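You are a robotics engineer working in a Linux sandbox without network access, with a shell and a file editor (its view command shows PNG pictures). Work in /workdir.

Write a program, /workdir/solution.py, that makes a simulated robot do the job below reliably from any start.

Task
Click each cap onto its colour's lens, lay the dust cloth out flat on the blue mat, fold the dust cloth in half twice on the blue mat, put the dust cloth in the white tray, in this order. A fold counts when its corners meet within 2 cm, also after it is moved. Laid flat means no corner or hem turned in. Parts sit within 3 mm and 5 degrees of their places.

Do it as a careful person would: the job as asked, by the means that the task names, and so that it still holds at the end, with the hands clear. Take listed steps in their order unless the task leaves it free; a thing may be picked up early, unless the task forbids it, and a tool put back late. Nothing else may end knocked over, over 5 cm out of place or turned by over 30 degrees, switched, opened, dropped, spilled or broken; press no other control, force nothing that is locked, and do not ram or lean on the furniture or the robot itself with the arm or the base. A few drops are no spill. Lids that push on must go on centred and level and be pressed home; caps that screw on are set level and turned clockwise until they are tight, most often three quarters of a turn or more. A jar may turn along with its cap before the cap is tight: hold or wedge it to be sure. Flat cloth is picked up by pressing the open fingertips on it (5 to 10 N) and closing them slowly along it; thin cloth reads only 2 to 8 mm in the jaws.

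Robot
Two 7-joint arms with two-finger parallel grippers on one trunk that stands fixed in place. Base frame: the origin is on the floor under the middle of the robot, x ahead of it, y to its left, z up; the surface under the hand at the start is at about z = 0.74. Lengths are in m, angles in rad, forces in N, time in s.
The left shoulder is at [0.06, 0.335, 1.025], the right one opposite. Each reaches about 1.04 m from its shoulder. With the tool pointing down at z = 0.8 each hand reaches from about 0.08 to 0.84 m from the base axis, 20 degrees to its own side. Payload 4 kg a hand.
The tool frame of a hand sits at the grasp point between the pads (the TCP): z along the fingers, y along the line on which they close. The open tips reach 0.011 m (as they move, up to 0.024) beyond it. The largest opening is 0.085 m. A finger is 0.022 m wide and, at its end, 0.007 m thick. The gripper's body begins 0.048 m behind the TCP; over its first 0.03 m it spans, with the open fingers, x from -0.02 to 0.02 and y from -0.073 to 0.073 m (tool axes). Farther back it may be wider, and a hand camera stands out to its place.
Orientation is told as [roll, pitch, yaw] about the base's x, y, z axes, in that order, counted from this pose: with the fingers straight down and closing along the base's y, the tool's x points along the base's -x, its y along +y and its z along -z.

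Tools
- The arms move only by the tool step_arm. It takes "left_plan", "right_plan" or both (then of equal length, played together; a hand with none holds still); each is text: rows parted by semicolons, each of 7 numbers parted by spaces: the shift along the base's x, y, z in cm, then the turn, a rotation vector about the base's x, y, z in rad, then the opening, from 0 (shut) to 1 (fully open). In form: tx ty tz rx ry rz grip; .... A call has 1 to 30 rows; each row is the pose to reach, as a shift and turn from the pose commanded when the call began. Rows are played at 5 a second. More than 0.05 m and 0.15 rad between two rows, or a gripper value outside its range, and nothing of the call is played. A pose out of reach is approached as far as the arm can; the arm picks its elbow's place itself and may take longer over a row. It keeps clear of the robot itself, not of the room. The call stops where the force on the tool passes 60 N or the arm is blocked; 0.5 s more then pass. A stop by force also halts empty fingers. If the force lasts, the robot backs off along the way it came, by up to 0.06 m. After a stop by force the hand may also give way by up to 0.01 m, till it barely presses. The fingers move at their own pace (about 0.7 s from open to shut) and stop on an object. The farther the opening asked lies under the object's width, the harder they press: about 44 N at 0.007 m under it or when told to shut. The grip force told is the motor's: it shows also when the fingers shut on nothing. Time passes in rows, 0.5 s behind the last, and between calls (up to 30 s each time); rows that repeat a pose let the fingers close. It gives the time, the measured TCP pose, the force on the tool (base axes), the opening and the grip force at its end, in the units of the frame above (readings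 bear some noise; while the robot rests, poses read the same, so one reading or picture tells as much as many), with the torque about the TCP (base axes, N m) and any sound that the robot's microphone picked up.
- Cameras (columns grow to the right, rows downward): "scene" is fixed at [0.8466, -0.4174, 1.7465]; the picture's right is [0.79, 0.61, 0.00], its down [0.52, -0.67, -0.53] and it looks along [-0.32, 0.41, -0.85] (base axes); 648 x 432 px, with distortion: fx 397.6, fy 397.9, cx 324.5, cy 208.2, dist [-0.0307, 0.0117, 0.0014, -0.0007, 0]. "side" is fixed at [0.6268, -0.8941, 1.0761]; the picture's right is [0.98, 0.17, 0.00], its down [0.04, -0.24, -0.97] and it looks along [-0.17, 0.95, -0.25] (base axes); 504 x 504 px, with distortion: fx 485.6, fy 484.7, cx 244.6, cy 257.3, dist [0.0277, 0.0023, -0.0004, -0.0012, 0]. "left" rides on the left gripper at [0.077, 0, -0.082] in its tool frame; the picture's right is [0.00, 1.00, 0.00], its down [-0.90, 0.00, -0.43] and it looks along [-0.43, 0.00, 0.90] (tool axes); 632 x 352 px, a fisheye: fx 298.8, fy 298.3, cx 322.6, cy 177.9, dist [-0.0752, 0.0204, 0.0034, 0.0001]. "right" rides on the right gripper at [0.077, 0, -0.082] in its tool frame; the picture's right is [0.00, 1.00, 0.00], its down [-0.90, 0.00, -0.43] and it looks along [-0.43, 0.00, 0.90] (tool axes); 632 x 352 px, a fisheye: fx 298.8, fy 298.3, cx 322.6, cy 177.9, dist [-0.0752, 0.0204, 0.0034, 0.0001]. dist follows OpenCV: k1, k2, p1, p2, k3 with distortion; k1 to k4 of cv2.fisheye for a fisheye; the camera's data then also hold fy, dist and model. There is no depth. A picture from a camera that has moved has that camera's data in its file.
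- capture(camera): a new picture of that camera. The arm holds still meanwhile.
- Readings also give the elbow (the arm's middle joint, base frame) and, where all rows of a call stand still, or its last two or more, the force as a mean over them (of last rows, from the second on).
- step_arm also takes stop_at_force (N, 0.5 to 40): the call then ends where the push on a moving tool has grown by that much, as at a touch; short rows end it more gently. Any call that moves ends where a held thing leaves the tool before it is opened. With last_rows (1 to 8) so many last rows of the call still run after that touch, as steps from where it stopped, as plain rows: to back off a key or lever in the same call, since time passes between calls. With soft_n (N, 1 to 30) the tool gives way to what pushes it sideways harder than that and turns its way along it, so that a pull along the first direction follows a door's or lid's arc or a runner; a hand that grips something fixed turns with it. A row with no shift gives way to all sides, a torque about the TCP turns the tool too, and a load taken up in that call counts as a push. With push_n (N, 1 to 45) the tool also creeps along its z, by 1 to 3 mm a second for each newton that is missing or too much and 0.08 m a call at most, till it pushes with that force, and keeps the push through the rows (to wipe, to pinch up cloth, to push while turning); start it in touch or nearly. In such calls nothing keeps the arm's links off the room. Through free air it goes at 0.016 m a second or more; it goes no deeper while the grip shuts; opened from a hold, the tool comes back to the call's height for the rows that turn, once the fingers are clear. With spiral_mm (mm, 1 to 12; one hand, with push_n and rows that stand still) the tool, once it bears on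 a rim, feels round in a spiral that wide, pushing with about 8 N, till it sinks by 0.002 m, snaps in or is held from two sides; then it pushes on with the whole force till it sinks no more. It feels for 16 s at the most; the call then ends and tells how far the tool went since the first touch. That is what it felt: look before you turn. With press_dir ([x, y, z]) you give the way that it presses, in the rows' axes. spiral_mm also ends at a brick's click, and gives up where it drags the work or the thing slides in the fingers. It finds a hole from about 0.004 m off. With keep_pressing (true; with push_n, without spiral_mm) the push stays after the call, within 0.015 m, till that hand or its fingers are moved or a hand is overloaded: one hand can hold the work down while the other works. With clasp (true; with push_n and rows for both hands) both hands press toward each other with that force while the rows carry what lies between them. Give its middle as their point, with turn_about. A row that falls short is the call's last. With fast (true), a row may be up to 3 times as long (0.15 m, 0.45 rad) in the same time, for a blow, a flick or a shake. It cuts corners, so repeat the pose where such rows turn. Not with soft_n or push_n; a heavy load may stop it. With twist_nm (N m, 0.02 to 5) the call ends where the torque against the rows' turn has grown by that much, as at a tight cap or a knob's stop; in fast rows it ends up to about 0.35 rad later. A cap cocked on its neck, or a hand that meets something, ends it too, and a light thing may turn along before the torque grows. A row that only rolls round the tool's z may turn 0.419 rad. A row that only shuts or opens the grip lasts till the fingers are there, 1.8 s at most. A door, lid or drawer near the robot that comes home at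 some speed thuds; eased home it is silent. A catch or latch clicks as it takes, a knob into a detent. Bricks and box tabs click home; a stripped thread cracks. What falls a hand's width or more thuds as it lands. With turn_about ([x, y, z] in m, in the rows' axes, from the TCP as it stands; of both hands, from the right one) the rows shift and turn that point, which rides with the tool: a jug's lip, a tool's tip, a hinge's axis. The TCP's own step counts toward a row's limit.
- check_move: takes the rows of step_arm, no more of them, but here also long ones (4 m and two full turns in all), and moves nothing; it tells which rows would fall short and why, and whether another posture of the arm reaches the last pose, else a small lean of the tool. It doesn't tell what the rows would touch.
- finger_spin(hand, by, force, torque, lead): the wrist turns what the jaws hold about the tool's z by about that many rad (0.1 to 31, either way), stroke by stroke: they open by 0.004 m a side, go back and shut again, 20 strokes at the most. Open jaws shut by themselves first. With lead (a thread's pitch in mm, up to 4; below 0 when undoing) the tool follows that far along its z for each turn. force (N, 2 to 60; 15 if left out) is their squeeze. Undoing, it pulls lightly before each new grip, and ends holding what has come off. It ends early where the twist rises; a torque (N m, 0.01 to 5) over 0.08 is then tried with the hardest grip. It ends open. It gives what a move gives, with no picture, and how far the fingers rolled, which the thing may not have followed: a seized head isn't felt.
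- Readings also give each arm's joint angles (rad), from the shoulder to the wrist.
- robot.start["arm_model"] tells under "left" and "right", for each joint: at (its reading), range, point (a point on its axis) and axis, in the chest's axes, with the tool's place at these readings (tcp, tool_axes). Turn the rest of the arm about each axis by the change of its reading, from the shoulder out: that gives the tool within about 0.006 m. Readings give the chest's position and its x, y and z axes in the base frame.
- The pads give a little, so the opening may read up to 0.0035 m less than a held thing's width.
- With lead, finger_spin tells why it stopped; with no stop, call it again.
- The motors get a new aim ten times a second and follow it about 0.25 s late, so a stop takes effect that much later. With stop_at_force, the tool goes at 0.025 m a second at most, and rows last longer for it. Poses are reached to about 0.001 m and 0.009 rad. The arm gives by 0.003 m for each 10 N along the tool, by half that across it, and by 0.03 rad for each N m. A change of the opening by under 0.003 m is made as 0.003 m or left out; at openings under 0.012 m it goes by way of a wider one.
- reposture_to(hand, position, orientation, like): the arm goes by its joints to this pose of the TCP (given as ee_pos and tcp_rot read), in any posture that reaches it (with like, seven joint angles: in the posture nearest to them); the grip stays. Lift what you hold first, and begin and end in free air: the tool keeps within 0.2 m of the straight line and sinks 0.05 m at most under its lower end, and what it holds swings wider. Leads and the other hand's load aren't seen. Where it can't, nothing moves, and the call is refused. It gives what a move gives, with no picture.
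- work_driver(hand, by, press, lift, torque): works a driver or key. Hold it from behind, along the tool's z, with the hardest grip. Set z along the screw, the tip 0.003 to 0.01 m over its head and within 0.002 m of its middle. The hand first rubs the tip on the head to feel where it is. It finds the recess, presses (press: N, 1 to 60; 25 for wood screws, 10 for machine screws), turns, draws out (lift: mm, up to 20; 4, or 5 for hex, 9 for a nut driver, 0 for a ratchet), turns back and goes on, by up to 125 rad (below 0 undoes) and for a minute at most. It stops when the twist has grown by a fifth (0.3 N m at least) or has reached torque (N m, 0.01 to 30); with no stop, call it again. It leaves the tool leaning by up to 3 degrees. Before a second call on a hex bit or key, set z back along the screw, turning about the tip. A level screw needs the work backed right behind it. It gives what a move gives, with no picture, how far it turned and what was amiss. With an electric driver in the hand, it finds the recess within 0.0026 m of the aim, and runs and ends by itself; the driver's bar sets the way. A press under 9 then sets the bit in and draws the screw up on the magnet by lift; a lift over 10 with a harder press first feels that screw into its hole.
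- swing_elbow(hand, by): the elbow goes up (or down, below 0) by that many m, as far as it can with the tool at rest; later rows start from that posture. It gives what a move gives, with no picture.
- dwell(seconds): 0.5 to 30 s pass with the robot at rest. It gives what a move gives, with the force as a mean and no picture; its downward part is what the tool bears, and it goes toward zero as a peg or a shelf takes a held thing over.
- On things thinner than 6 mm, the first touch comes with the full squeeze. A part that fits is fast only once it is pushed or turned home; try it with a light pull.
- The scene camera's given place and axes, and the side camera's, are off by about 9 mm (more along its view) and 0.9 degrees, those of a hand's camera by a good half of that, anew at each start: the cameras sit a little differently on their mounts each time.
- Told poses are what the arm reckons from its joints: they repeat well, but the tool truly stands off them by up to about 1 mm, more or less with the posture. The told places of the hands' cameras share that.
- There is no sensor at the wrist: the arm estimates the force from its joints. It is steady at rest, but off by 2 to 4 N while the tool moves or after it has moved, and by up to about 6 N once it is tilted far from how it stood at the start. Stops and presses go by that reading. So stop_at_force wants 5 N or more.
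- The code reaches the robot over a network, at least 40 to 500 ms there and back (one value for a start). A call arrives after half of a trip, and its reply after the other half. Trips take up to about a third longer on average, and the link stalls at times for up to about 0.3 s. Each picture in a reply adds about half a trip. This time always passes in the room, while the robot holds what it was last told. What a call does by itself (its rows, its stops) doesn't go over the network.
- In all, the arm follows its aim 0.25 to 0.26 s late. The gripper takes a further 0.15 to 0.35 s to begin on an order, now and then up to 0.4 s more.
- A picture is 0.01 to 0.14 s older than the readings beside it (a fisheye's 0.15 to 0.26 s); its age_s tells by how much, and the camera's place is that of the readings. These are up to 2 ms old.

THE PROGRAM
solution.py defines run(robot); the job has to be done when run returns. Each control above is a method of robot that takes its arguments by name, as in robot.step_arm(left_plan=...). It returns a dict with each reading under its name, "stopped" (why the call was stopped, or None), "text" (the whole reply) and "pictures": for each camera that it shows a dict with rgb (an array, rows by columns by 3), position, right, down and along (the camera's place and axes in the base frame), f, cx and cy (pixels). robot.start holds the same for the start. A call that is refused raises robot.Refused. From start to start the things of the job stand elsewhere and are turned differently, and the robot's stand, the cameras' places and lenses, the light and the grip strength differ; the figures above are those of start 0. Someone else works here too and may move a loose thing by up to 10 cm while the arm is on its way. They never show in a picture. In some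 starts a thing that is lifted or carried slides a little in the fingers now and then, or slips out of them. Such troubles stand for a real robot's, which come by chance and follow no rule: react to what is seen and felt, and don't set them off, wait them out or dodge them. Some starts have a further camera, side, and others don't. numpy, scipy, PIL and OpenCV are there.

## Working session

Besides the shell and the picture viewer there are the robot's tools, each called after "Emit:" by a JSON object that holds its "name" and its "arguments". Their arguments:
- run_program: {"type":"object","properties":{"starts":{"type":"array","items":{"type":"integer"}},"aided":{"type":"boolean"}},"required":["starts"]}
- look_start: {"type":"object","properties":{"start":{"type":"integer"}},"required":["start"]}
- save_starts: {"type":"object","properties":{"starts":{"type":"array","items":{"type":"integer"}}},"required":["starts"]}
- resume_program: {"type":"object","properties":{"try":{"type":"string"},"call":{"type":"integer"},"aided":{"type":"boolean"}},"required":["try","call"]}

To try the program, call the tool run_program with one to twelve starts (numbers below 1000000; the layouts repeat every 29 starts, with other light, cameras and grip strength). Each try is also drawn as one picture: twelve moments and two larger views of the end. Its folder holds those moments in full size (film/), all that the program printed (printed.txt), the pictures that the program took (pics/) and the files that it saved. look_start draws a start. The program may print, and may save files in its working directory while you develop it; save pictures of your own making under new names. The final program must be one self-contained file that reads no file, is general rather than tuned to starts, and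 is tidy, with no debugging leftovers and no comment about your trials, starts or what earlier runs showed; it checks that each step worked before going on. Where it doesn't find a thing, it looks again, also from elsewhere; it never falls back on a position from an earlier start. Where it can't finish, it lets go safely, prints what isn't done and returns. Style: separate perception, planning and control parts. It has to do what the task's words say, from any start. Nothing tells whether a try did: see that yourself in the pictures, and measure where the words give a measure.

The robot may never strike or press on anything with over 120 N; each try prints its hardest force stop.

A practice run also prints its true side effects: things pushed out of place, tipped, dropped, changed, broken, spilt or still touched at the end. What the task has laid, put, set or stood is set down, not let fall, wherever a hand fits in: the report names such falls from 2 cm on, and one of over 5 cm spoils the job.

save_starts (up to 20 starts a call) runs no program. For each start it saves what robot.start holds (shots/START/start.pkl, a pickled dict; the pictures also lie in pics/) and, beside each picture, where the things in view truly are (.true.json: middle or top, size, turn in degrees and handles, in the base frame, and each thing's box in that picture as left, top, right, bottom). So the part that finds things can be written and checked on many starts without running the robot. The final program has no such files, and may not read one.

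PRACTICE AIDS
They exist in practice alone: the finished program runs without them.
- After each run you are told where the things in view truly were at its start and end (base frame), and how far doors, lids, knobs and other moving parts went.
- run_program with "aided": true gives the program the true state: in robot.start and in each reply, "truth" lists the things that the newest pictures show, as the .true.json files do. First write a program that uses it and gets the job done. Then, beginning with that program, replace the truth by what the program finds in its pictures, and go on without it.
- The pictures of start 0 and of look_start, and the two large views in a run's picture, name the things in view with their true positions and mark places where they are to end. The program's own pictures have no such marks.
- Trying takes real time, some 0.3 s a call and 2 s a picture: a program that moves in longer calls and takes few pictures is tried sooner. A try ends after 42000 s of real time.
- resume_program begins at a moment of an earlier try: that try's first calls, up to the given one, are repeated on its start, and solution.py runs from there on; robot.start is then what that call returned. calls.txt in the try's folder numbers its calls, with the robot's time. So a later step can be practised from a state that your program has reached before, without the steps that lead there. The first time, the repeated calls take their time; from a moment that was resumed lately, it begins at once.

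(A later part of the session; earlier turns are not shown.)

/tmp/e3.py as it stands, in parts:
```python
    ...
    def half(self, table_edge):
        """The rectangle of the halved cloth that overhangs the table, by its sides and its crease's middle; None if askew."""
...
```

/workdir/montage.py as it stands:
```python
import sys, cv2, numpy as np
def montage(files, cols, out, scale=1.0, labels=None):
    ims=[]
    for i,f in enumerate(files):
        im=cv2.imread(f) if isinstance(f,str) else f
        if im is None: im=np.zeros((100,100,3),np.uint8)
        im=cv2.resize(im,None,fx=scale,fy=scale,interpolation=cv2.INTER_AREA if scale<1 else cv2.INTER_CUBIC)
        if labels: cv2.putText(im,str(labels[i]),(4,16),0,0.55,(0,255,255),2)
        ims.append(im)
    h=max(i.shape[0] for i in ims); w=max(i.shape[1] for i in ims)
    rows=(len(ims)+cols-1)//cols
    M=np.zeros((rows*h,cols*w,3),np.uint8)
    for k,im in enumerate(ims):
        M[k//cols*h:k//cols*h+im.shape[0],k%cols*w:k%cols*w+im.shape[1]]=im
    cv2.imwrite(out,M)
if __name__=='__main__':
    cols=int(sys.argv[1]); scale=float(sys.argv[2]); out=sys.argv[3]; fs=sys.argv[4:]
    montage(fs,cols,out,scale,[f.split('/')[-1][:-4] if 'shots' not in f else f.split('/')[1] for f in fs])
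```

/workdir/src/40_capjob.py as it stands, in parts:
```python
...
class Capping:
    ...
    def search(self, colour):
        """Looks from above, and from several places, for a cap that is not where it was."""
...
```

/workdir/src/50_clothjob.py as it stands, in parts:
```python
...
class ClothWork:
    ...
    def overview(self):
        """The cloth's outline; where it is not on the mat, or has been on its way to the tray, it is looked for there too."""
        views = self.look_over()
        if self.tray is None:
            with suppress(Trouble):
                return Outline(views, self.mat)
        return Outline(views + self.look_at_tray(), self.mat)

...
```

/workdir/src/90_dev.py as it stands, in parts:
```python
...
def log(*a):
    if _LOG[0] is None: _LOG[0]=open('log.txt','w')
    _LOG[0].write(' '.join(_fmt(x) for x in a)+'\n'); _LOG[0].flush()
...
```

```bash
cd /workdir && cat src/30_arms.py src/90_dev.py src/16_cloth.py; cat exp/a5.py exp/a3.py exp/e3.py; cat dev/story.sh
```

```text
# ---------------------------------------------------------------------------
# Control: the arms
# ---------------------------------------------------------------------------

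EMPTY_WIDTH = 0.001
USUAL_POSTURE = (0, 0.5, 0, 1.4, 0, 1.3, 0)
WRIST_BENT_BACK = (0.8, 0.7, -0.6, 2.0, -1.2, -1.0, -0.9)


class Arms:
    """Plays absolute poses on the robot and keeps its newest readings."""

    def __init__(self, robot):
        self.robot = robot
        self.reading = robot.start
        self.snaps = 0
        self.mounts = {hand: np.zeros(6) for hand in HANDS}
        self.gains = {hand: gain_for(robot.start["pictures"][hand]) for hand in HANDS}
        self.grip = {hand: min(1.0, robot.start[hand + "_width"] / FULL_OPENING) for hand in HANDS}

    def pose(self, hand):
        R = Rotation.from_euler("xyz", self.reading[hand + "_tcp_rot"]).as_matrix() @ TOOL_DOWN
        return Pose(np.array(self.reading[hand + "_ee_pos"], float), R, self.grip[hand])

    def poses(self):
        return {hand: self.pose(hand) for hand in HANDS}

    def width(self, hand):
        return self.reading[hand + "_width"]

    def force(self, hand):  # DEV
        return np.array(self.reading[hand + "_force"], float)  # DEV
  # DEV
    def note(self, reading):
        self.reading = reading
        self.snaps += any(line.startswith("heard") and ("snap" in line or "click" in line)
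                          for line in reading["text"].splitlines())
        return reading

    def holds(self, hand):
        return self.grip[hand] == 0 and self.width(hand) > EMPTY_WIDTH

    def send(self, rows, options):
        plans = {}
        for hand, poses in rows.items():
            now = self.pose(hand)
            plans[hand + "_plan"] = "; ".join(
                " ".join("%.4f" % value for value in [*(100 * (pose.p - now.p)), *turn_between(now.R, pose.R), pose.grip])
                for pose in poses)
        try:
            self.note(self.robot.step_arm(**plans, **options))
        except self.robot.Refused as refusal:
            raise Trouble(f"a move was refused: {refusal}") from refusal
        log_step(self, rows, options)  # DEV
        return self.reading["stopped"] or ""

    def play(self, rows, **options):
        """Plays rows of poses, a list for each hand, to their end or to a touch that the options wait for."""
        count = max(len(poses) for poses in rows.values())
        rows = {hand: poses + poses[-1:] * (count - len(poses)) for hand, poses in rows.items()}
        gaps = [hand_gap(*(rows[hand][k] if hand in rows else self.pose(hand) for hand in HANDS)) for k in range(count)]
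        if min(gaps) < min(0, hand_gap(*map(self.pose, HANDS)) - 0.002):
            raise Trouble("the hands would meet")
        first = 0
        while True:
            part = {hand: poses[first:first + 30] for hand, poses in rows.items()}
            stopped = self.send(part, options)
            last_row = re.search(r"in row (\d+)", stopped)
            played = int(last_row[1]) if last_row else min(30, count - first)
            self.grip.update({hand: poses[played - 1].grip for hand, poses in part.items()})
            missed = max(np.linalg.norm(self.pose(hand).p - poses[played - 1].p) for hand, poses in part.items())
            if "blocked" in stopped or "its limit" in stopped or "out of reach" in self.reading["text"] and missed > 0.008:
                raise Trouble("an arm could not go on")
            if first + played == count or stopped and "left the tool" not in stopped:
                return
            first += max(played - 1, 1)

    def follow(self, ways, step=0.045, **options):
        """Moves through waypoints, each a dict of poses by hand. A shut hand opens before it moves on."""
        now = {hand: self.pose(hand) for way in ways for hand in way}
        rows = {hand: [] for hand in now}
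        for way in ways:
            goal = {**now, **{hand: reachable(hand, pose) for hand, pose in way.items()}}
            opens = any(now[hand].grip == 0 < goal[hand].grip for hand in now)
            count = max(rows_between(now[hand], goal[hand], step) for hand in now)
            for hand in now:
                rows[hand] += [now[hand]._replace(grip=goal[hand].grip)] * opens
                rows[hand] += [between(now[hand], goal[hand], k / count) for k in range(1, count + 1)]
            now = goal
        self.play(rows, **options)

    def winding(self, hand):
        model = self.robot.start["arm_model"][hand]
        return np.pi + np.sign(np.dot(model["axis"][6], model["tool_axes"][2])) * self.reading[hand + "_joint angles"][6]

    def travel(self, goals, **options):
        """Moves through free air, rolling each wrist the way round that keeps it off its stop."""
        goals, rolls = {hand: reachable(hand, goal) for hand, goal in goals.items()}, {}
        for hand, goal in goals.items():
            shortest = swing_and_roll(self.pose(hand).R, goal.R)[1]
            wound, wanted = self.winding(hand), winding(hand, goal)
            rolls[hand] = wanted - wound + wrap(shortest - wanted + wound)
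            if abs(wrap(wanted)) < WRIST_SLACK and -WRIST_SLACK < wound + shortest < 2 * np.pi + 2 * WRIST_SLACK:
                rolls[hand] = shortest
        count = max(rows_between(self.pose(hand), goal, 0.045, rolls[hand]) for hand, goal in goals.items())
        self.play({hand: [between(self.pose(hand), goal, k / count, rolls[hand]) for k in range(1, count + 1)]
                   for hand, goal in goals.items()}, **options)

    def reposture(self, hand, goal, posture=USUAL_POSTURE):
        """Goes to a pose by the joints, so that shoulder and wrist end up bent the way round that a posture has them."""
        angles = Rotation.from_matrix(goal.R @ TOOL_DOWN).as_euler("xyz")
        try:
            self.note(self.robot.reposture_to(hand=hand, position=goal.p.tolist(), orientation=angles.tolist(), like=list(posture)))
        except self.robot.Refused:
            log("straighten refused")  # DEV
            self.travel({hand: goal})
        log("straighten", self.reading["time_s"], str(self.reading[hand + "_joint angles"]))  # DEV

    def unflip(self, hand):
        """Turns a shoulder that stands bent over backward, and so near a joint's end, the usual way round."""
        first, second, third, *others = self.reading[hand + "_joint angles"]
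        if second < 0:
            self.reposture(hand, self.pose(hand), (wrap(first + np.pi), -second, wrap(third + np.pi), *others))

    def view(self, hand, reading):
        return View(reading["pictures"][hand], self.mounts[hand], self.gains[hand])

    def look(self, *hands):
        """Pictures taken once the arms have come to rest."""
        self.note(self.robot.dwell(seconds=0.5))
        return [self.view(hand, self.robot.capture(camera=hand)) for hand in hands]

import time as _time
_T=[_time.time()]
QUIET=[True]
def log_step(A,rows,options):
    r=A.reading; gap=min(hand_gap(*[rows[h][k] if h in rows else A.pose(h) for h in HANDS]) for k in range(len(next(iter(rows.values())))))
    odd=['GAP %.3f'%gap]*(gap<0.015)+[l[:150] for l in r['text'].split('\n') if 'out of reach' in l or l.startswith('heard') and 'snap' not in l]
    for h in rows:
        j=r[h+'_joint angles']
        if j[1]<0.2 or abs(j[0])>1.8 or abs(j[6])>2.95: odd.append('%s joints %s'%(h,j))
    if QUIET[0] and not odd and (not r['stopped'] or 'spiral_mm' in options or 'left the tool' in r['stopped']): return
    log('  STEP t=%.1f'%r['time_s'],(r['stopped'] or '')[:110],odd or '',' | '.join('%s %s F%s w%.4f'%(h[0],r[h+'_ee_pos'],r[h+'_force'],r[h+'_width']) for h in rows))
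def truth(r):
    return {t['name']:t for t in (r.get('truth') or [])}
def true_corners(A,show=True):
    c=truth(A.reading).get('dust cloth')
    if not c: return None
    k=np.array(c['own_corners'])
    if show: print('  CLOTH',c['own_corners'],c['lies_open'],c['top_z'],{f'{i}{j}':int(round(1000*np.linalg.norm(k[i]-k[j]))) for i in range(4) for j in range(i)})
    return k
def pinch(A,tg,g0=0.55,force=7,n=10,shift=None,g1=0):
    A.follow([{h:tips_at(h,xy,0.035,R,g0) for h,(xy,R) in tg.items()},{h:tips_at(h,xy,0.002,R,g0) for h,(xy,R) in tg.items()}])
    rows={}
    for h in tg:
        p=A.pose(h); s=shift[h] if shift else np.zeros(3)
        rows[h]=[p]*2+[Pose(p.p+s*k/n,p.R,g0+(g1-g0)*k/n) for k in range(1,n+1)]+[Pose(p.p+s,p.R,g1)]
    return A.play(rows,push_n=force)
def chk(A,hand,poses):
    now=A.pose(hand)
    plan="; ".join(" ".join("%.4f"%v for v in [*(100*(p.p-now.p)),*turn_between(now.R,p.R),p.grip]) for p in poses)
    t=A.robot.check_move(**{hand+'_plan':plan})['text']
    return 'ok' if t.startswith('every') else t[26:200]
def lower_tip_at(p,R,grip):
    w=grip*FULL_OPENING; n=R[:,1]*np.sign(R[2,1])
    return Pose(np.array(p)+n*w/2-(TIP_AHEAD-0.013*grip**2)*R[:,2],R,grip)

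np.set_printoptions(precision=4,suppress=True,legacy='1.25')
def _fmt(a):
    if isinstance(a,(float,np.floating)): return '%.4f'%a
    if isinstance(a,np.ndarray): return '['+' '.join('%.0f'%(1000*x) if abs(x)>0.02 else '%.1f'%(1000*x) for x in a.ravel())+']'
    if isinstance(a,(tuple,list)): return '('+' '.join(_fmt(x) for x in a)+')'
    return str(a)
_LOG=[None]
def log(*a):
    if _LOG[0] is None: _LOG[0]=open('log.txt','w')
    _LOG[0].write(' '.join(_fmt(x) for x in a)+'\n'); _LOG[0].flush()
def true_cap(A,c):
    t=truth(A.reading).get(c+' lens cap'); return t and (np.array(t['centre']),t['tilt'])
def log_cloth(A,tag):
    c=truth(A.reading).get('dust cloth')
    if not c: return None
    k=np.array(c['own_corners']); d={f'{i}{j}':int(round(1000*np.linalg.norm(k[i]-k[j]))) for i in range(4) for j in range(i)}
    near=' '.join('%s:%d'%(a,b) for a,b in d.items() if b<100)
    log(' CLOTH',tag,'t%.0f'%A.reading['time_s'],*(k[:2] if near.count(':')>1 else k),near,'open %.2f'%c['lies_open'],'top %.3f'%c['top_z'])
    return k
def rel(A,hand,p):
    q=A.pose(hand); return (p-tips_of(q))@q.R
def rel_near(A,hand):
    k=true_corners(A,0)
    if k is None: return ''
    t=tips_of(A.pose(hand)); i=np.linalg.norm(k-t,axis=1).argmin(); return ('%s c%d w%.1f'%(hand[0],i,1000*A.width(hand)),rel(A,hand,k[i]))
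def true_ends(A,hand):
    k=true_corners(A,0)
    if k is None: return ''
    t=tips_of(A.pose(hand)); i=np.argsort(np.abs(k[:,1]-t[1]))[:2]
    return [rel(A,hand,k[j]) for j in i]
def save_site(A,S):
    import pickle
    pickle.dump(dict(gains=A.gains,mounts=A.mounts,mat=tuple(S.mat),mats={h:tuple(m) for h,m in S.mats.items()},edge=S.table_edge,model=A.robot.start['arm_model']),open('site.pkl','wb'))
def load_site(robot,name):
    import pickle
    d=pickle.load(open(f'/workdir/runs/{name}/site.pkl','rb')); robot.start['pictures']={h:dict(rgb=np.full((2,2,3),255)) for h in HANDS}; robot.start['arm_model']=d['model']
    A=Arms(robot); A.mounts=d['mounts']; A.gains=d.get('gains',A.gains); S=Site.__new__(Site); S.arms=A; S.mat=Rectangle(*d['mat']); S.mats={h:Rectangle(*m) for h,m in d['mats'].items()}; S.table_edge=d['edge']
    for h in HANDS:
        if A.width(h)<0.007: A.grip[h]=0
    return A,S
def resumed(robot):
    import glob,pickle,os
    t=robot.start['time_s']; p=np.array(robot.start['left_ee_pos'])
    found=[f for f in sorted(glob.glob('/workdir/runs/*_start*/site.pkl'))[-40:] if os.path.exists(f[:-8]+'calls.txt') and any(l.split()[3]=='dwell' and abs(float(l.split()[1])-t)<0.06 for l in open(f[:-8]+'calls.txt') if len(l.split())>3)
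           and abs(pickle.load(open(f,'rb'))['mat'][1]-truth(robot.start)['blue mat']['top'][1])<0.01]
    log('site',t,[f.split('/')[-2] for f in found]); A,S=load_site(robot,found[0].split('/')[-2]); save_site(A,S); return A,S
def variant(options):
    import os
    f='/workdir/exp/counter'; k=int(open(f).read()); open(f,'w').write(str(k+1)); v=options[k%len(options)]; log('VARIANT',k,v); return v
def log_stack(A,tag,lower):
    k=true_corners(A,0)
    if k is not None: log(' ',tag,*((k[:,:2]-lower.middle)@lower.axes.T))
def peek(A,hand,T,phi,elev=0.6,d=0.16):
    R=tool(phi,np.pi/2-elev-0.445); cam=np.array(T)-d*np.array([np.cos(elev)*np.cos(phi),np.cos(elev)*np.sin(phi),-np.sin(elev)])
    g=Pose(cam-R@[0.077,0,-0.082],R,1); up=g._replace(p=g.p+0.08*UP)
    A.travel({hand:up}); A.follow([{hand:g}]); v=A.look(hand)[0]; A.follow([{hand:up}]); return v
def gaps(A,tag,ref):
    k=true_corners(A,0)
    if k is None: return
    log('  ',tag,*((k[1:,:2]-k[0,:2])@Rectangle(0,0,ref,0,0).axes.T),'max %.0f'%(1000*np.linalg.norm(k[:,None]-k[None],axis=2).max()),'w%.1f'%(1000*A.width('left')))
def half_goal(S):
    o=np.array([S.table_edge-OVERHANG,min(0.15,S.mat.y+0.17)]); return Rectangle(*(o+HALF_SIZE*[0.5,-0.5]@Rectangle(0,0,FOLD_YAW,0,0).axes),FOLD_YAW,*HALF_SIZE)


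# ---------------------------------------------------------------------------
# Perception: the cloth
# ---------------------------------------------------------------------------

CLOTH_SIZE = np.array([0.398, 0.298])
HALF_SIZE = CLOTH_SIZE / [2, 1]
QUARTER_SIZE = CLOTH_SIZE / 2
HALF_PLAY = 0.006
QUARTER_PLAY = 0.013
# A corner of an outline: the azimuths of its edges, counter-clockwise ahead and behind, how far from square it is,
# and whether it is to lead the cloth away from the robot (1) or toward it (-1).
Corner = namedtuple("Corner", "xy ahead behind flaw way", defaults=[1])


def cloth_and_bare(view, mat):
    """The pixels that show the cloth, and those that show what it lies on. On the mat, all that is warm is cloth."""
    rows, columns = view.hsv.shape[:2]
    coarse = view.on_level(view.bearings(np.mgrid[2:columns:4, 2:rows:4].T), MAT_Z)
    on_mat = cv2.resize(mat.outside(coarse).reshape(-1, (columns + 1) // 4), (columns, rows)) < -0.006
    blue = view.paint("mat")
    lit = view.hsv[..., 2] > 0.7 * np.median(np.append(view.hsv[..., 2][blue & on_mat], 0.4))
    white = (view.hsv[..., 1] < 0.15) & (view.brightness > 0.8)
    table = (view.paint("table") | white) & (view.hsv[..., 1] < 0.33) & ~on_mat
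    return view.paint("cloth") | view.paint("warm") & on_mat & lit, (blue | table) & lit


def cloth_rim(view, mat):
    """The exact points where a view shows the cloth ending on what it lies on."""
    cloth, bare = cloth_and_bare(view, mat)
    pixels = view.edges("cloth")
    pixels = pixels[within(grown(cloth, 3) & grown(bare, 4), pixels)]
    return view.on_level(view.bearings(pixels), MAT_Z + 0.002)


def off_middle(view, mat, xy, outward):
    """How far a place near an edge of the cloth is from that edge's middle; 0 where its ends do not show."""
    rim = cloth_rim(view, mat)
    out, along = Rectangle(0, 0, outward, 0, 0).axes @ (rim[mat.outside(rim) < -0.015] - xy).T
    ends = [along[(np.abs(out + 0.012) < 0.016) & (way * along > 0.08)] for way in (1, -1)]
    DEBUG["ends"] = [np.median(end) for end in ends if len(end)]  # DEV
    return abs(np.mean([np.median(end) for end in ends])) if min(map(len, ends)) > 5 else 0


def lower_corner(view, mat, near, axes):
    """Where an edge of the lying cloth ends, also in shadow, or None. The axes point inward: across the edge, and along it."""
    red, _, blue = np.moveaxis(view.smooth, -1, 0)
    warmth = (red - blue) / (red + blue + 0.05)
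    mat_warmth, mat_red = (np.median(np.append(level[view.paint("mat")], 0)) for level in (warmth, red))
    cloth, bare = (warmth > mat_warmth + 0.3) & (red > 0.7 * mat_red), warmth < mat_warmth + 0.08
    pixels = edges(warmth, 0.2)
    pixels = pixels[within(grown(cloth, 3) & grown(grown(bare, -1), 4), pixels)]
    rim = view.on_level(view.bearings(pixels), MAT_Z + 0.003)
    rim = (rim[mat.outside(rim) < -0.005] - near) @ axes.T
    x, y = rim[np.all(np.abs(rim - [0, 0.02]) < [0.035, 0.065], axis=1)].T
    if len(x) < 50:
        return None
    inward, slope = fit(lambda values: x - values[0] - values[1] * y, [0, 0], [0.02, 0.2], narrowing(0.02, 0.001))
    along = y[np.abs(x - inward - slope * y) < 0.005]
    if len(along) < 40:
        return None
    end = along.min() + 0.002
    return near + [inward + slope * end, end] @ axes


class Outline:
    """The cloth's outline from above, as some views agree on it."""

    def __init__(self, views, mat):
        self.mat = mat
        self.chart = chart = Chart(mat.middle - [0.36, 0.42], mat.middle + [0.26, 0.62], 0.002)
        drawn = np.max([chart.draw(view, np.dstack(cloth_and_bare(view, mat)), MAT_Z) for view in views], 0)
        found = patches(grown(grown((drawn[..., 0] > 0.3) & (drawn[..., 1] < 0.8), -1), 1), 1500)
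        if not found:
            raise Trouble("the cloth is not in sight")
        self.mask = ndimage.binary_fill_holes(grown(grown(found[0], 2), -2))
        self.area = self.mask.sum() * chart.cell ** 2
        self.depths = chart.cell * np.where(self.mask, ndimage.distance_transform_edt(self.mask) - 0.5,
                                            0.5 - ndimage.distance_transform_edt(~self.mask))
        cells = max(cv2.findContours(np.uint8(self.mask), cv2.RETR_EXTERNAL, cv2.CHAIN_APPROX_NONE)[0], key=len)
        self.border = evenly(chart.place(cells[:, 0, ::-1]), chart.cell)
        rim = np.vstack([cloth_rim(view, mat) for view in views])
        self.rim = rim[np.abs(self.depth(rim)) < 0.005]

    def depth(self, xy):
        """How far points lie inside the outline; below 0 outside."""
        charted = np.clip(xy, self.chart.xy[1, 1], self.chart.xy[-2, -2])
        return self.chart.read(self.depths, charted) - np.linalg.norm(xy - charted, axis=-1)

    def corners(self):
        """The outline's points that may be corners of the cloth, in counter-clockwise order."""
        ahead, behind = (np.roll(self.border, shift, 0) - self.border for shift in (-10, 10))
        angles = (np.arctan2(*behind.T[::-1]) - np.arctan2(*ahead.T[::-1])) % (2 * np.pi)
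        sharpest = (angles == ndimage.minimum_filter1d(angles, 17, mode="wrap")) & (angles < 2.25)
        found = []
        for index in np.nonzero(sharpest)[0]:
            sides = [line_through(self.border[(index + way * np.arange(3, 15)) % len(angles)]) for way in (1, -1)]
            (first, ahead, bent), (second, behind, more_bent) = sides
            share = np.linalg.lstsq(np.array([ahead, -behind]).T, second - first, rcond=None)[0][0]
            xy = first + share * ahead
            if np.linalg.norm(xy - self.border[index]) > 0.008:
                xy = self.border[index]
            skew = abs(wrap(azimuth(behind) - azimuth(ahead) - np.pi / 2))
            found.append(Corner(xy, azimuth(ahead), azimuth(behind), skew + 200 * (bent + more_bent)))
        return found

    def sheet(self, size, guess=None, beyond=0.0):
        """The rectangle of about this size that fits the part of the outline beyond some x."""
        guess = guess or Rectangle.around(self.border)
        rim = self.rim[self.rim[:, 0] > beyond]
        return Rectangle(*fit(lambda values: Rectangle(*values).outside(rim), [*guess[:3], *size],
                              [0.02, 0.02, 0.1, 0.01, 0.01], narrowing(0.02, 0.002)))

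    def corner_near(self, xy, radius, flaw=9.0):
        """The squarest corner near a place, or None."""
        near = [corner for corner in self.corners() if np.linalg.norm(corner.xy - xy) < radius and corner.flaw < flaw]
        return min(near, key=lambda corner: corner.flaw, default=None)

    def least_spans(self, corners):
        """The least length and the least width between facing points of the edges that join four corners."""
        count = len(self.border)
        ends = [np.linalg.norm(self.border - xy, axis=1).argmin() for xy in corners]
        sides = [self.border[np.int32(first + np.linspace(0.04, 0.96, 24) * ((last - first) % count)) % count]
                 for first, last in zip(ends, np.roll(ends, -1))]
        return np.array([np.linalg.norm(sides[k] - sides[k + 2][::-1], axis=1).min() for k in (1, 0)])

    def flat_corners(self):
        """The cloth's corners if it lies flat on the mat, lengthwise, with nothing turned in; else None."""
        corners = [self.corner_near(xy, 0.025, 0.55) for xy in self.sheet(CLOTH_SIZE).corners]
        DEBUG["flat"] = ["%.2f" % k.flaw if k else "-" for k in corners]  # DEV
        if None in corners:
            return None
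        corners = np.array([corner.xy for corner in corners])
        DEBUG["flat"] += [self.least_spans(corners), self.mat.outside(corners).max()]  # DEV
        flat = np.all(self.least_spans(corners) > CLOTH_SIZE - [0.008, 0.012]) and self.mat.outside(corners).max() < 0.002
        return corners if flat else None

    def fits(self, sheet, size, play, beyond=0.0):
        """Whether, within some play, a sheet fitted to the outline has the size that it should and nothing juts out from it."""
        off = sheet.outside(self.rim[self.rim[:, 0] > beyond])
        DEBUG["fits"] = (np.array(sheet[3:]) - size, np.percentile(off, [2, 10, 50, 90, 98]), len(off))  # DEV
        return len(off) > 50 and np.all(np.abs(sheet[3:] - size) < play) and np.percentile(off, 96) < play

    def matches(self, view, xy, radius):
        """Whether a later view, also one from close by, shows the cloth round a place as it was."""
        cloth, bare = (mask[::4, ::4].ravel() for mask in cloth_and_bare(view, self.mat))
        rays = view.bearings(np.argwhere(np.ones(view.hsv[::4, ::4, 0].shape))[:, ::-1] * 4)
        depths = [self.depth(view.on_level(rays, MAT_Z + height)) for height in (0, 0.01, 0.02, 0.03)]
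        near = np.linalg.norm(view.on_level(rays, MAT_Z) - xy, axis=1) < radius
        wrong = cloth & (np.max(depths, 0) < -0.007) | bare & (depths[0] > 0.007)
        DEBUG["match"] = "%.3f" % ((wrong & near).sum() / ((cloth | bare) & near).sum())  # DEV
        return (wrong & near).sum() < 0.03 * ((cloth | bare) & near).sum()


def evenly(loop, spacing):
    """A closed line smoothed, turned counter-clockwise and evenly spaced."""
    loop = ndimage.gaussian_filter1d(loop, 1, axis=0, mode="wrap")
    if cv2.contourArea(np.float32(loop), oriented=True) < 0:
        loop = loop[::-1]
    loop = np.vstack([loop, loop[:1]])
    way = np.append(0, np.cumsum(np.linalg.norm(np.diff(loop, axis=0), axis=1)))
    return np.column_stack([np.interp(np.arange(0, way[-1], spacing), way, values) for values in loop.T])


def line_through(points):
    """The middle of some points, their direction from the first to the last, and their scatter across it."""
    middle = points.mean(0)
    _, spreads, (way, _) = np.linalg.svd(points - middle)
    return middle, way * np.sign(way @ (points[-1] - points[0])), spreads[1] / np.sqrt(len(points))
CLOTH_TRIES=6
def run(robot):
    try:
        A=Arms(robot); S=Site(A); save_site(A,S); W=ClothWork(A,S)
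        name='halved'
        real=getattr(W,name)
        def once(*a):
            setattr(W,name,real); real(*a); W.folds=1
            raise Trouble('forced '+name)
        setattr(W,name,once)
        log('DONE',W.finish())
    except Exception as e:
        import traceback; log('CRASH',traceback.format_exc()[-600:])
CLOTH_TRIES=3
def run(robot):
    try:
        A=Arms(robot); S=Site(A); save_site(A,S); W=ClothWork(A,S); DEBUG['lenient']=1
        log('DONE',W.finish())
    except Exception as e:
        import traceback; log('CRASH',traceback.format_exc()[-600:])
def zs(A,tag):
    A.look('left'); k=true_corners(A,0); log(tag,*k) if k is not None else log(tag,None)
def run(robot):
    try:
        A,S=load_site(robot,'168_start1010'); save_site(A,S); W=ClothWork(A,S)
        edge,arc=variant([(0.4315,0),(0.4315,1),(0.429,0),(0.429,1)])
        sc=Scoop('left',np.array([S.table_edge-0.033,0.052]),STOW_YAW,edge,HOLD_LEAN)
        A.travel(sc.lower_finger_at(0.03,TABLE_Z+0.1,sc.axes(0.8))); A.follow(sc.approach())
        c=sc.close()
        if arc: c=[sc.lower_finger_at(0,TABLE_Z-0.03),sc.lower_finger_at(0.006,TABLE_Z-0.016),sc.lower_finger_at(0.007,TABLE_Z-0.006),sc.lower_finger_at(0.003,TABLE_Z)]+c[1:]
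        A.follow(c[:1+3*arc],step=0.006); zs(A,'risen'); A.follow(c[1+3*arc:],step=0.006)
        log('w',A.width('left'),[rel(A,'left',k) for k in true_corners(A,0)]); zs(A,'held'); log([rel(A,'left',k) for k in true_corners(A,0)])
    except Exception as e:
        import traceback; log('CRASH',traceback.format_exc()[-600:])
#!/bin/bash
# story.sh run starts...
r=$1; shift
for s in "$@"; do echo "== $s"; python3 - <<P
import re
out=[]
for l in open('/workdir/runs/${r}_start$s/log.txt'):
    l=l.strip()
    if m:=re.match(r'CLOTH overview t(\d+).*open (\S+)',l): out.append('t%s:%s'%m.groups())
    elif l.startswith('flat? True'): out.append('FLAT')
    elif m:=re.match(r'spread \((\S+?)[ )]',l): out.append('spread(%s)'%m[1])
    elif m:=re.match(r'span (\S+)',l): out.append('s%.0f'%(2000*float(m[1])))
    elif l.startswith('slide'): out.append('slide')
    elif m:=re.match(r'CLOTH half.*\] (.*) open',l): out.append('half '+m[1])
    elif m:=re.match(r'(before|stow|scooped).*max (\d+) w(\S+)',l): out.append('%s=%s'%m.groups()[:2]+(' w'+m[3])*(m[1]=='scooped'))
    elif l.startswith(('TROUBLE','DONE','CRASH','CAPS')): out.append('<'+l.replace('TROUBLE ','')[:60]+'>')
print(' '.join(out))
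P
done
```

```bash
cd /workdir && ls runs | tail -30; for s in 310 312 313 315; do echo == $s; grep -n -m14 -E "CLOTH|off|pinch|half|flat" runs/178_start$s/log.txt | cut -c1-260; done
```

```text
170_start1010
171_start1010
172_start1005
172_start1010
172_start137
172_start200
172_start219
172_start41
172_start89
172_start95
173_start1010
174_start1010
175_start1010
176_start1010
177_start300
177_start301
177_start302
177_start303
177_start304
177_start305
177_start306
177_start307
177_start308
177_start309
178_start310
178_start311
178_start312
178_start313
178_start314
178_start315
== 310
1: CLOTH overview t28 [486 -178 743] [635 -114 743] [755 211 760] [618 148 743]  open 0.39 top 0.776
2:flat? False (- - - -) area 0.373
5: pinch 0.000 ((r c0 w2.4 [-11.3 -0.1 0.9]))
7: pinch 0.000 ((l c1 w1.9 [8.8 -0.3 0.0]))
10: CLOTH overview t87 [898 -137 743] [894 144 750] [511 157 743] [511 -142 745]  open 0.99 top 0.761
11:flat? False (0.02 0.11 0.36 0.08 [387 284] 0.0061) area 0.990
13: CLOTH overview t102 [853 -135 743] [847 153 744] [457 158 743] [459 -143 745]  open 1.00 top 0.751
14:flat? True (0.17 0.24 0.39 0.18 [394 291] -0.0087) area 1.006
15: pinch 0.001 ((l c1 w2.9 [-23 -174 15.8]) (r c0 w2.4 [-18.7 174 16.5]))
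16: off left 0.0026 (0.1807 -0.1754) t 119.5000 true ([-24 -173 15.8] [-18.5 180 16.4]) tips 0.6521 0.1342 1.5526
17: off right 0.0014 (0.1739 -0.1768) t 119.5000 true ([-18.9 174 17.4] [-22 -175 16.8]) tips 0.6548 -0.1205 -1.5517
18: CLOTH half t137 [502 -130 744] [408 146 721] 21:12 30:3 open 0.52 top 0.769
19:half [533 39 407 198 300] True ([-1.4 1.6] [-2.0 -1.1 0.1 2.3 2.8] 485)
21: CLOTH then t137 [502 -130 744] [408 146 721] 21:12 30:3 open 0.52 top 0.769
== 312
1: CLOTH overview t25 [531 -133 743] [678 -63 743] [788 265 762] [653 198 743]  open 0.39 top 0.775
2:flat? False (- - - -) area 0.365
5: pinch 0.000 ((r c0 w2.4 [-10.2 0.0 0.0]))
7: pinch 0.000 ((l c1 w2.4 [2.4 9.9 9.0]))
10: CLOTH overview t86 [890 -94 743] [890 194 743] [509 203 743] [508 -95 744]  open 1.00 top 0.759
11:flat? False (0.01 0.15 0.25 0.08 [382 290] -0.0100) area 0.979
13: CLOTH overview t101 [853 -93 743] [850 198 743] [455 203 743] [456 -97 744]  open 1.00 top 0.751
14:flat? True (0.22 0.31 0.37 0.14 [393 290] -0.0086) area 1.000
15: pinch 0.002 ((l c2 w2.4 [-30 161 18.4]) (r c0 w2.8 [-23 175 19.1]))
16: off left 0.0027 (0.1644 -0.1699) t 117.5000 true ([-17.0 -176 19.8] [-30 161 18.2]) tips 0.6509 0.1830 1.5595
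17: off right 0.0014 (0.1742 -0.1771) t 117.5000 true ([-7.3 -177 17.9] [-23 175 18.9]) tips 0.6518 -0.0754 -1.5599
18: CLOTH half t134 [500 -133 745] [398 146 734] 21:23 30:15 open 0.52 top 0.768
19:half [535 48 364 199 304] False ([-0.1 6.5] [-2.1 -0.9 0.2 4.1 6.7] 516)
21: CLOTH then t134 [500 -133 745] [398 146 734] 21:23 30:15 open 0.52 top 0.768
== 313
1: CLOTH overview t25 [587 -256 743] [718 -159 743] [754 185 762] [638 92 743]  open 0.38 top 0.775
2:flat? False (- - - -) area 0.368
5: pinch 0.000 ((r c0 w2.4 [-13.1 0.2 1.2]))
7: pinch 0.000 ((l c1 w2.0 [4.7 14.2 13.3]))
10: CLOTH overview t83 [898 -166 743] [897 125 746] [540 163 743] [511 -134 745]  open 0.98 top 0.758
11:flat? False (0.14 0.26 0.41 0.17 [368 283] -0.0055) area 0.971
13: CLOTH overview t97 [854 -145 743] [844 147 746] [457 146 743] [460 -153 745]  open 1.00 top 0.753
14:flat? True (0.19 0.15 0.37 0.38 [393 292] -0.0107) area 1.003
15: pinch 0.000 ((l c1 w2.4 [-14.8 -170 15.6]) (r c3 w2.8 [-24 -173 17.0]))
16: off left 0.0032 (0.1799 -0.1735) t 112.7000 true ([-12.6 179 18.2] [-14.8 -170 15.5]) tips 0.6529 0.1303 1.5789
17: off right 0.0003 (0.1748 -0.1741) t 112.7000 true ([-21 174 17.8] [-24 -173 16.9]) tips 0.6566 -0.1292 -1.5608
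18: CLOTH half t128 [500 -175 744] [408 101 718] 21:10 30:3 open 0.52 top 0.769
19:half [535 -0.3 400 198 301] True ([-0.8 2.7] [-1.5 -1.2 -0.0 1.3 2.5] 496)
21: CLOTH then t128 [500 -175 744] [408 101 718] 21:10 30:3 open 0.52 top 0.769
== 315
1: CLOTH overview t24 [606 -287 743] [750 -205 743] [829 131 761] [701 53 743]  open 0.39 top 0.776
2:flat? False (- - - -) area 0.377
5: pinch 0.000 ((r c0 w0.4 [-13.7 24 18.1]))
7: pinch 0.000 ((r c0 w2.4 [-10.5 0.6 0.3]))
9: pinch 0.000 ((l c1 w2.0 [-9.9 10.6 10.7]))
12: CLOTH overview t94 [899 -155 743] [899 134 743] [526 158 743] [508 -140 743]  open 1.00 top 0.758
13:flat? False (0.10 0.31 0.32 0.22 [376 290] -0.0061) area 0.985
15: CLOTH overview t109 [853 -143 743] [847 150 743] [458 149 743] [460 -150 743]  open 1.00 top 0.754
16:flat? True (0.18 0.30 0.19 0.29 [392 294] -0.0105) area 1.008
17: pinch 0.000 ((l c2 w2.4 [-27 157 16.1]) (r c0 w2.8 [-20 174 16.9]))
18: off left 0.0054 (0.1614 -0.1722) t 123.8000 true ([-19.4 -174 18.1] [-28 158 16.7]) tips 0.6517 0.1315 1.5711
19: off right 0.0003 (0.1765 -0.1770) t 123.8000 true ([-11.8 -177 18.5] [-19.7 174 17.8]) tips 0.6573 -0.1267 -1.5540
20: CLOTH half t140 [502 -165 746] [398 111 732] 21:28 30:14 open 0.52 top 0.767
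21:half [538 14.4 360 199 304] False ([-0.4 6.0] [-2.5 -0.9 0.3 5.6 8.5] 544)
```

```bash
cd /workdir && cat > dev/t20.py <<'E'
import re,glob,sys
lo=int(sys.argv[1])
for f in sorted(glob.glob('/workdir/runs/*_start*/log.txt')):
    n=f.split('/')[-2]
    if int(n[:3])<lo: continue
    offs={}; flat=None; pinch=''; last=''
    for l in open(f):
        l=l.strip()
        if l.startswith('flat? True'): flat=re.search(r'\[(.*?)\]',l)[1]; top=last
        if m:=re.match(r'CLOTH overview.*top (\S+)',l): last=m[1]
        if l.startswith('pinch'): pinch=' '.join(re.findall(r'w(\S+)',l))
        if m:=re.match(r'off (\w+) (\S+) \((.*?)\).*true \((.*?)\) ?(tips|$)',l):
            t=[[float(x) for x in g.split()] for g in re.findall(r'\[(.*?)\]',m[4])]
            e=[float(x)*1000 for x in m[3].split()]
            if len(t)==2:
                t.sort(key=lambda v:-v[1])
                offs[m[1]]='seen %s true %4.0f %4.0f =%3.0f'%(('%4.0f %4.0f =%3.0f'%(e[0],e[1],e[0]-e[1])) if len(e)==2 else str(e),t[0][1],t[1][1],t[0][1]-t[1][1])
        if m:=re.match(r'CLOTH half.*\] (.*) open',l):
            if offs: print(n,'flat',flat,top,'w',pinch,'| L',offs.get('left'),'| R',offs.get('right'),'|',m[1]); offs={}
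E
python3 dev/t20.py 160 | cut -c1-200
```

```text
177_start300 flat 394 292 0.751 w 2.4 2.7 | L seen  182 -177 =359 true  181 -176 =357 | R seen  174 -175 =349 true  174 -174 =348 | 21:2 30:2
177_start301 flat 394 292 0.751 w 2.4 2.4 | L seen  179 -172 =351 true  180 -173 =353 | R seen  176 -175 =351 true  174 -174 =348 | 21:8 30:2
177_start302 flat 394 292 0.752 w 2.3 2.3 | L seen  180 -176 =356 true  180 -176 =356 | R seen  177 -175 =352 true  175 -175 =350 | 21:2 30:2
177_start303 flat 392 290 0.753 w 2.7 2.3 | L seen  179 -171 =350 true  178 -176 =354 | R seen  174 -175 =350 true  174 -175 =349 | 21:3 30:3
177_start304 flat 392 290 0.749 w 2.4 2.4 | L seen  178 -176 =354 true  178 -180 =358 | R seen  174 -174 =348 true  174 -174 =348 | 21:2 30:2
177_start305 flat 392 292 0.753 w 2.3 2.3 | L seen  181 -174 =355 true  178 -175 =353 | R seen  174 -176 =350 true  170 -174 =344 | 21:4 30:2
177_start306 flat 392 290 0.751 w 2.8 2.4 | L seen  176 -170 =346 true  177 -177 =354 | R seen  174 -176 =351 true  174 -176 =350 | 21:4 30:2
177_start307 flat 392 292 0.751 w 2.5 2.8 | L seen  181 -172 =353 true  179 -173 =352 | R seen  171 -175 =346 true  175 -174 =349 | 21:3 30:1
177_start308 flat 394 293 0.751 w 2.4 2.9 | L seen  179 -173 =353 true  179 -173 =352 | R seen  174 -174 =348 true  172 -173 =345 | 21:5 30:3
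177_start309 flat 394 292 0.751 w 2.4 2.4 | L seen  178 -175 =353 true  179 -176 =355 | R seen  176 -174 =349 true  175 -175 =350 | 21:4 30:1
178_start310 flat 394 291 0.751 w 2.9 2.4 | L seen  181 -175 =356 true  180 -173 =353 | R seen  174 -177 =351 true  174 -175 =349 | 21:12 30:3
178_start310 flat 395 291 0.751 w 2.9 2.4 | L seen  174 -174 =348 true  172 -174 =346 | R seen  176 -172 =348 true  175 -172 =347 | 21:58 30:30
178_start311 flat 394 292 0.752 w 2.4 2.4 | L seen  179 -171 =350 true  180 -175 =355 | R seen  173 -176 =349 true  174 -174 =348 | 21:5 30:2
178_start311 flat 398 294 0.754 w 2.4 2.4 | L seen  178 -181 =359 true  171 -181 =352 | R seen  176 -174 =350 true  173 -176 =349 | 21:13 30:11
178_start312 flat 393 290 0.751 w 2.4 2.8 | L seen  164 -170 =334 true  161 -176 =337 | R seen  174 -177 =351 true  175 -177 =352 | 21:23 30:15
178_start312 flat 393 292 0.754 w 2.8 2.4 | L seen  181 -178 =359 true  174 -179 =353 | R seen  176 -175 =351 true  175 -177 =352 | 21:16 30:11
178_start313 flat 393 292 0.753 w 2.4 2.8 | L seen  180 -174 =353 true  179 -170 =349 | R seen  175 -174 =349 true  174 -173 =347 | 21:10 30:3
178_start313 flat 394 290 0.750 w 2.4 2.4 | L seen  176 -180 =356 true  173 -175 =348 | R seen  177 -172 =349 true  175 -174 =349 | 21:33 30:26
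178_start313 flat 394 290 0.752 w 2.4 2.4 | L seen  179 -177 =356 true  179 -175 =354 | R seen  182 -174 =356 true  179 -172 =351 | 21:20 30:9
178_start314 flat 394 288 0.751 w 2.7 2.4 | L seen  178 -170 =349 true  178 -176 =354 | R seen  172 -177 =348 true  174 -174 =348 | 21:2 30:2
178_start314 flat 392 290 0.753 w 2.4 2.7 | L seen  177 -176 =352 true  171 -179 =350 | R seen  174 -174 =347 true  176 -175 =351 | 21:16 30:6
178_start315 flat 392 294 0.754 w 2.4 2.8 | L seen  161 -172 =334 true  158 -174 =332 | R seen  176 -177 =354 true  174 -177 =351 | 21:28 30:14
```

```bash
cd /workdir && ls runs/178_start312/pics | head -60; grep -n capture runs/178_start312/calls.txt | head -40
```

```text
000_left.json
000_left.png
000_right.json
000_right.png
000_scene.json
000_scene.png
000_side.json
000_side.png
003_left.json
003_left.png
004_right.json
004_right.png
008_left.json
008_left.png
009_right.json
009_right.png
013_left.json
013_left.png
014_right.json
014_right.png
017_left.json
017_left.png
019_right.json
019_right.png
023_left.json
023_left.png
024_right.json
024_right.png
028_right.json
028_right.png
033_right.json
033_right.png
040_left.json
040_left.png
045_left.json
045_left.png
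060_left.json
060_left.png
061_right.json
061_right.png
072_left.json
072_left.png
073_right.json
073_right.png
078_left.json
078_left.png
079_right.json
079_right.png
084_left.json
084_left.png
085_right.json
085_right.png
094_right.json
094_right.png
104_left.json
104_left.png
105_right.json
105_right.png
111_right.json
111_right.png
3:3 3.3 s capture
4:4 3.7 s capture
7:7 7.3 s capture
8:8 7.6 s capture
11:11 12.2 s capture
12:12 12.6 s capture
15:15 17.2 s capture
16:16 17.5 s capture
19:19 25.1 s capture
20:20 25.4 s capture
23:23 30.4 s capture
27:27 36.2 s capture
33:33 45.6 s capture
37:37 51.7 s capture
48:48 86.3 s capture
49:49 86.7 s capture
57:57 101.5 s capture
58:58 101.9 s capture
62:62 108.1 s capture
63:63 108.4 s capture
67:67 117.7 s capture
68:68 118.1 s capture
75:75 134.1 s capture
83:83 153.9 s capture
84:84 154.2 s capture
89:89 162.7 s capture
96:96 177.7 s capture
97:97 178.2 s capture
100:100 182.2 s capture
104:104 188.3 s capture
110:110 201.0 s capture
114:114 207.0 s capture
122:122 217.8 s capture
126:126 224.6 s capture
137:137 252.9 s capture
138:138 253.2 s capture
146:146 269.4 s capture
147:147 269.8 s capture
155:155 285.1 s capture
156:156 285.5 s capture
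```

```bash
cd /workdir && P=runs/178_start312/pics; python3 montage.py 2 1 v/m.png $P/072_left.png $P/073_right.png $P/078_left.png $P/079_right.png $P/084_left.png $P/085_right.png $P/094_right.png $P/104_left.png; sed -n 55,78p runs/178_start312/calls.txt | cut -c1-150
```

```text
55 100.0 s step_arm
56 101.2 s dwell
57 101.5 s capture
58 101.9 s capture
59 104.1 s step_arm
60 106.7 s step_arm
61 107.8 s dwell
62 108.1 s capture
63 108.4 s capture
64 114.8 s step_arm
65 116.3 s step_arm
66 117.5 s dwell
67 117.7 s capture
68 118.1 s capture
69 122.8 s step_arm
70 126.3 s step_arm
71 128.2 s step_arm
72 129.3 s step_arm
73 132.7 s step_arm
74 133.9 s dwell
75 134.1 s capture
76 136.5 s step_arm
77 138.0 s step_arm
78 139.5 s step_arm
```

View /workdir/v/m.png

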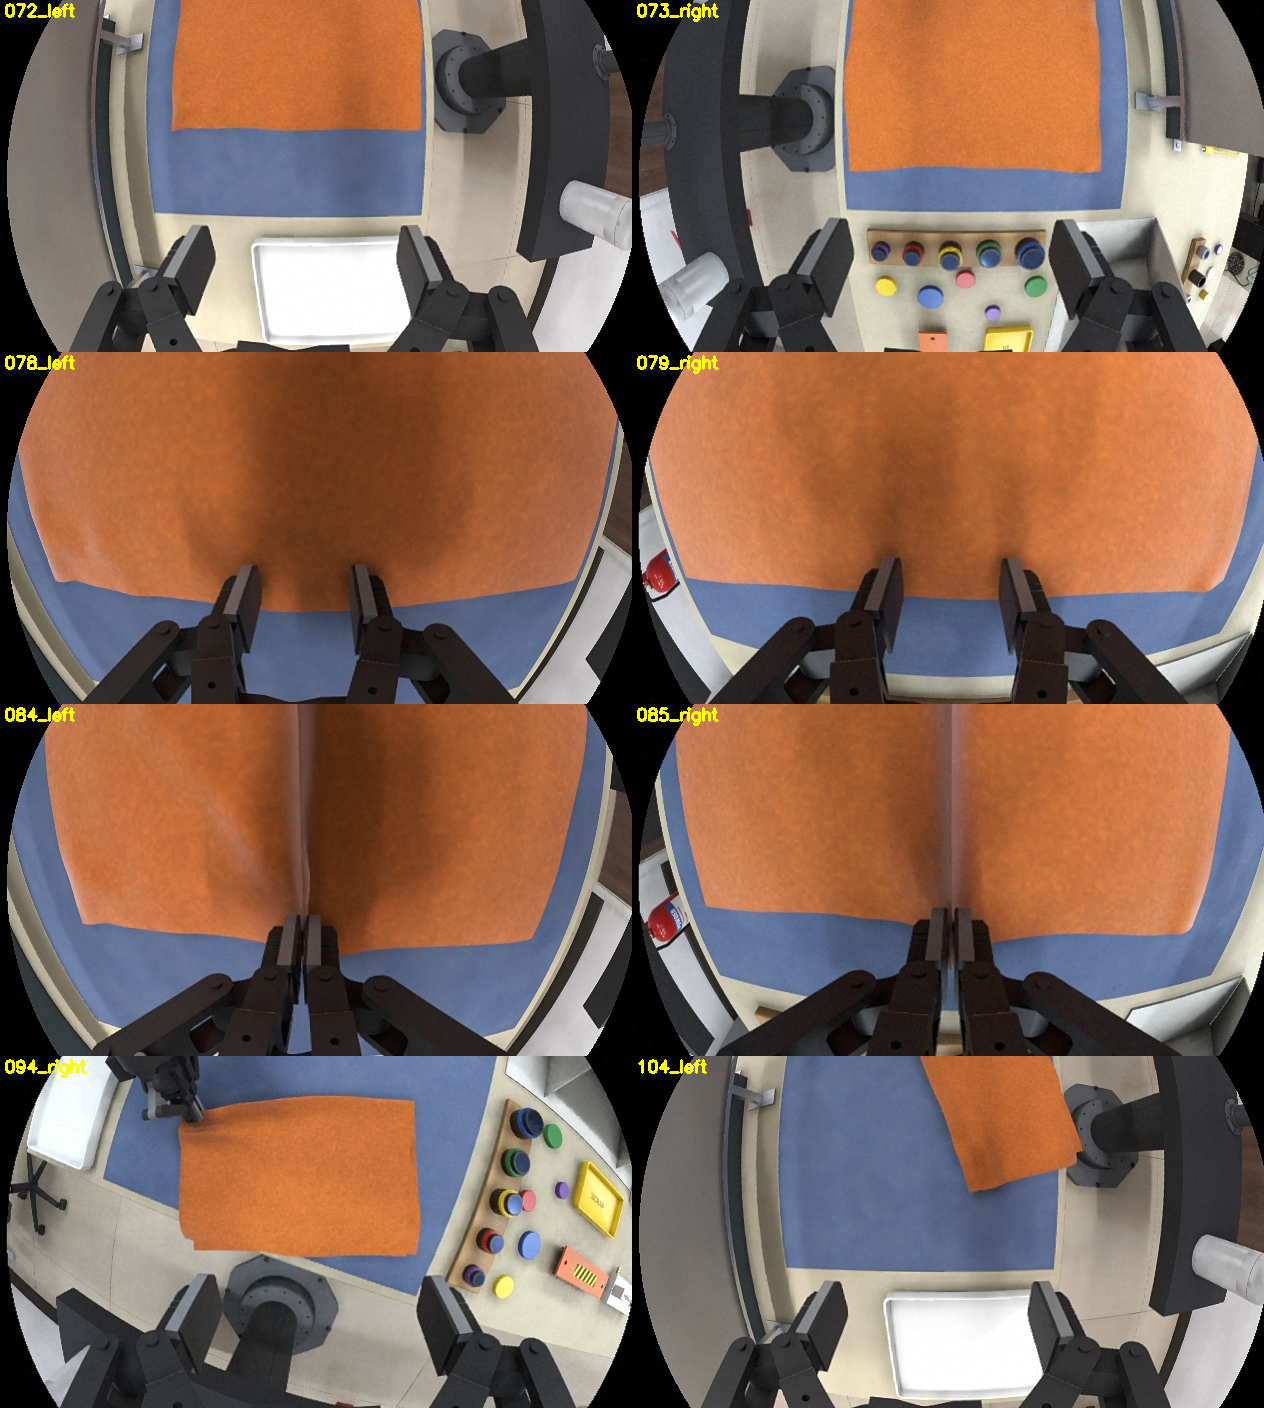

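```bash
cd /workdir && ls runs/*/log.txt | wc -l; ls -d runs/* | wc -l; ls runs/168_start1007 runs/166_start* | head -30; grep -l " off left" runs/*/log.txt | head -50 | tr '\n' ' '; grep -h -m2 " off left" runs/16[0-8]*/log.txt | head -5
```

```text
270
346
runs/166_start154:
calls.txt
film.png
log.txt
printed.txt
site.pkl
solution.py

runs/166_start200:
calls.txt
film.png
log.txt
printed.txt
site.pkl
solution.py

runs/166_start201:
calls.txt
film.png
log.txt
printed.txt
site.pkl
solution.py

runs/166_start204:
calls.txt
film.png
log.txt
printed.txt
site.pkl
runs/050_start1/log.txt runs/050_start12/log.txt runs/050_start14/log.txt runs/050_start20/log.txt runs/050_start3/log.txt runs/050_start7/log.txt runs/050_start9/log.txt runs/051_start3/log.txt runs/052_start3/log.txt runs/072_start0/log.txt runs/072_start10/log.txt runs/072_start2/log.txt runs/072_start4/log.txt runs/072_start5/log.txt runs/072_start6/log.txt runs/074_start0/log.txt runs/074_start13/log.txt runs/074_start17/log.txt runs/074_start21/log.txt runs/074_start4/log.txt runs/074_start6/log.txt runs/083_start0/log.txt runs/083_start11/log.txt runs/083_start17/log.txt runs/083_start21/log.txt runs/083_start6/log.txt runs/083_start8/log.txt runs/086_start0/log.txt runs/086_start11/log.txt runs/086_start13/log.txt runs/086_start17/log.txt runs/086_start21/log.txt runs/086_start4/log.txt runs/086_start6/log.txt runs/086_start8/log.txt runs/089_start1/log.txt runs/089_start14/log.txt runs/089_start19/log.txt runs/089_start7/log.txt runs/091_start10/log.txt runs/091_start12/log.txt runs/091_start15/log.txt runs/091_start16/log.txt runs/091_start18/log.txt runs/091_start2/log.txt runs/091_start3/log.txt runs/091_start9/log.txt runs/122_start10/log.txt runs/122_start18/log.txt runs/122_start20/log.txt  off left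 0.0019 (0.1835 -0.1873)
 off left 0.0003 (0.1805 -0.1799)
 off left 0.0131 (0.1527 -0.1789)
 off left 0.0050 (0.1801 -0.1701)
 off left 0.0010 (0.1751 -0.1731)
```

```bash
cd /workdir && cat > dev/t20.py <<'E'
import re,glob,sys
lo=int(sys.argv[1]); seen=set()
for f in sorted(glob.glob('/workdir/runs/*_start*/log.txt')):
    n=f.split('/')[-2].replace('_start',':')
    if int(n[:3])<lo: continue
    offs={}; flat=None; pinch=''; last=''; way=''
    for l in open(f):
        l=l.strip()
        if l.startswith('flat? True') and (m:=re.search(r'\[(.*?)\]',l)): flat=m[1]
        if m:=re.match(r'spread \((\S+?)[ )]',l): way+='f' if 'f' in m[1] else 's'
        if l.startswith('pinch'): pinch=' '.join(re.findall(r'w(\S+)',l))
        if m:=re.match(r'off (\w+) (\S+) \((.*?)\)',l):
            e=[float(x)*1000 for x in m[3].split()]
            offs[m[1]]=('%3.0f %3.0f=%3.0f'%(e[0],-e[1],e[0]-e[1])) if len(e)==2 else str(e)
        if l.startswith('TROUBLE') and offs: print(n,way,pinch,'L',offs.get('left'),'R',offs.get('right'),'REJ'); offs={}
        if m:=re.match(r'CLOTH half.*\] (.*) open',l):
            if offs: print(n,way,pinch,'L',offs.get('left'),'R',offs.get('right'),'/'.join(x.split(':')[1] for x in m[1].split())); offs={}
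E
python3 dev/t20.py 120 | head -150 | column -c 200
```

```text
bash: column: command not found
```

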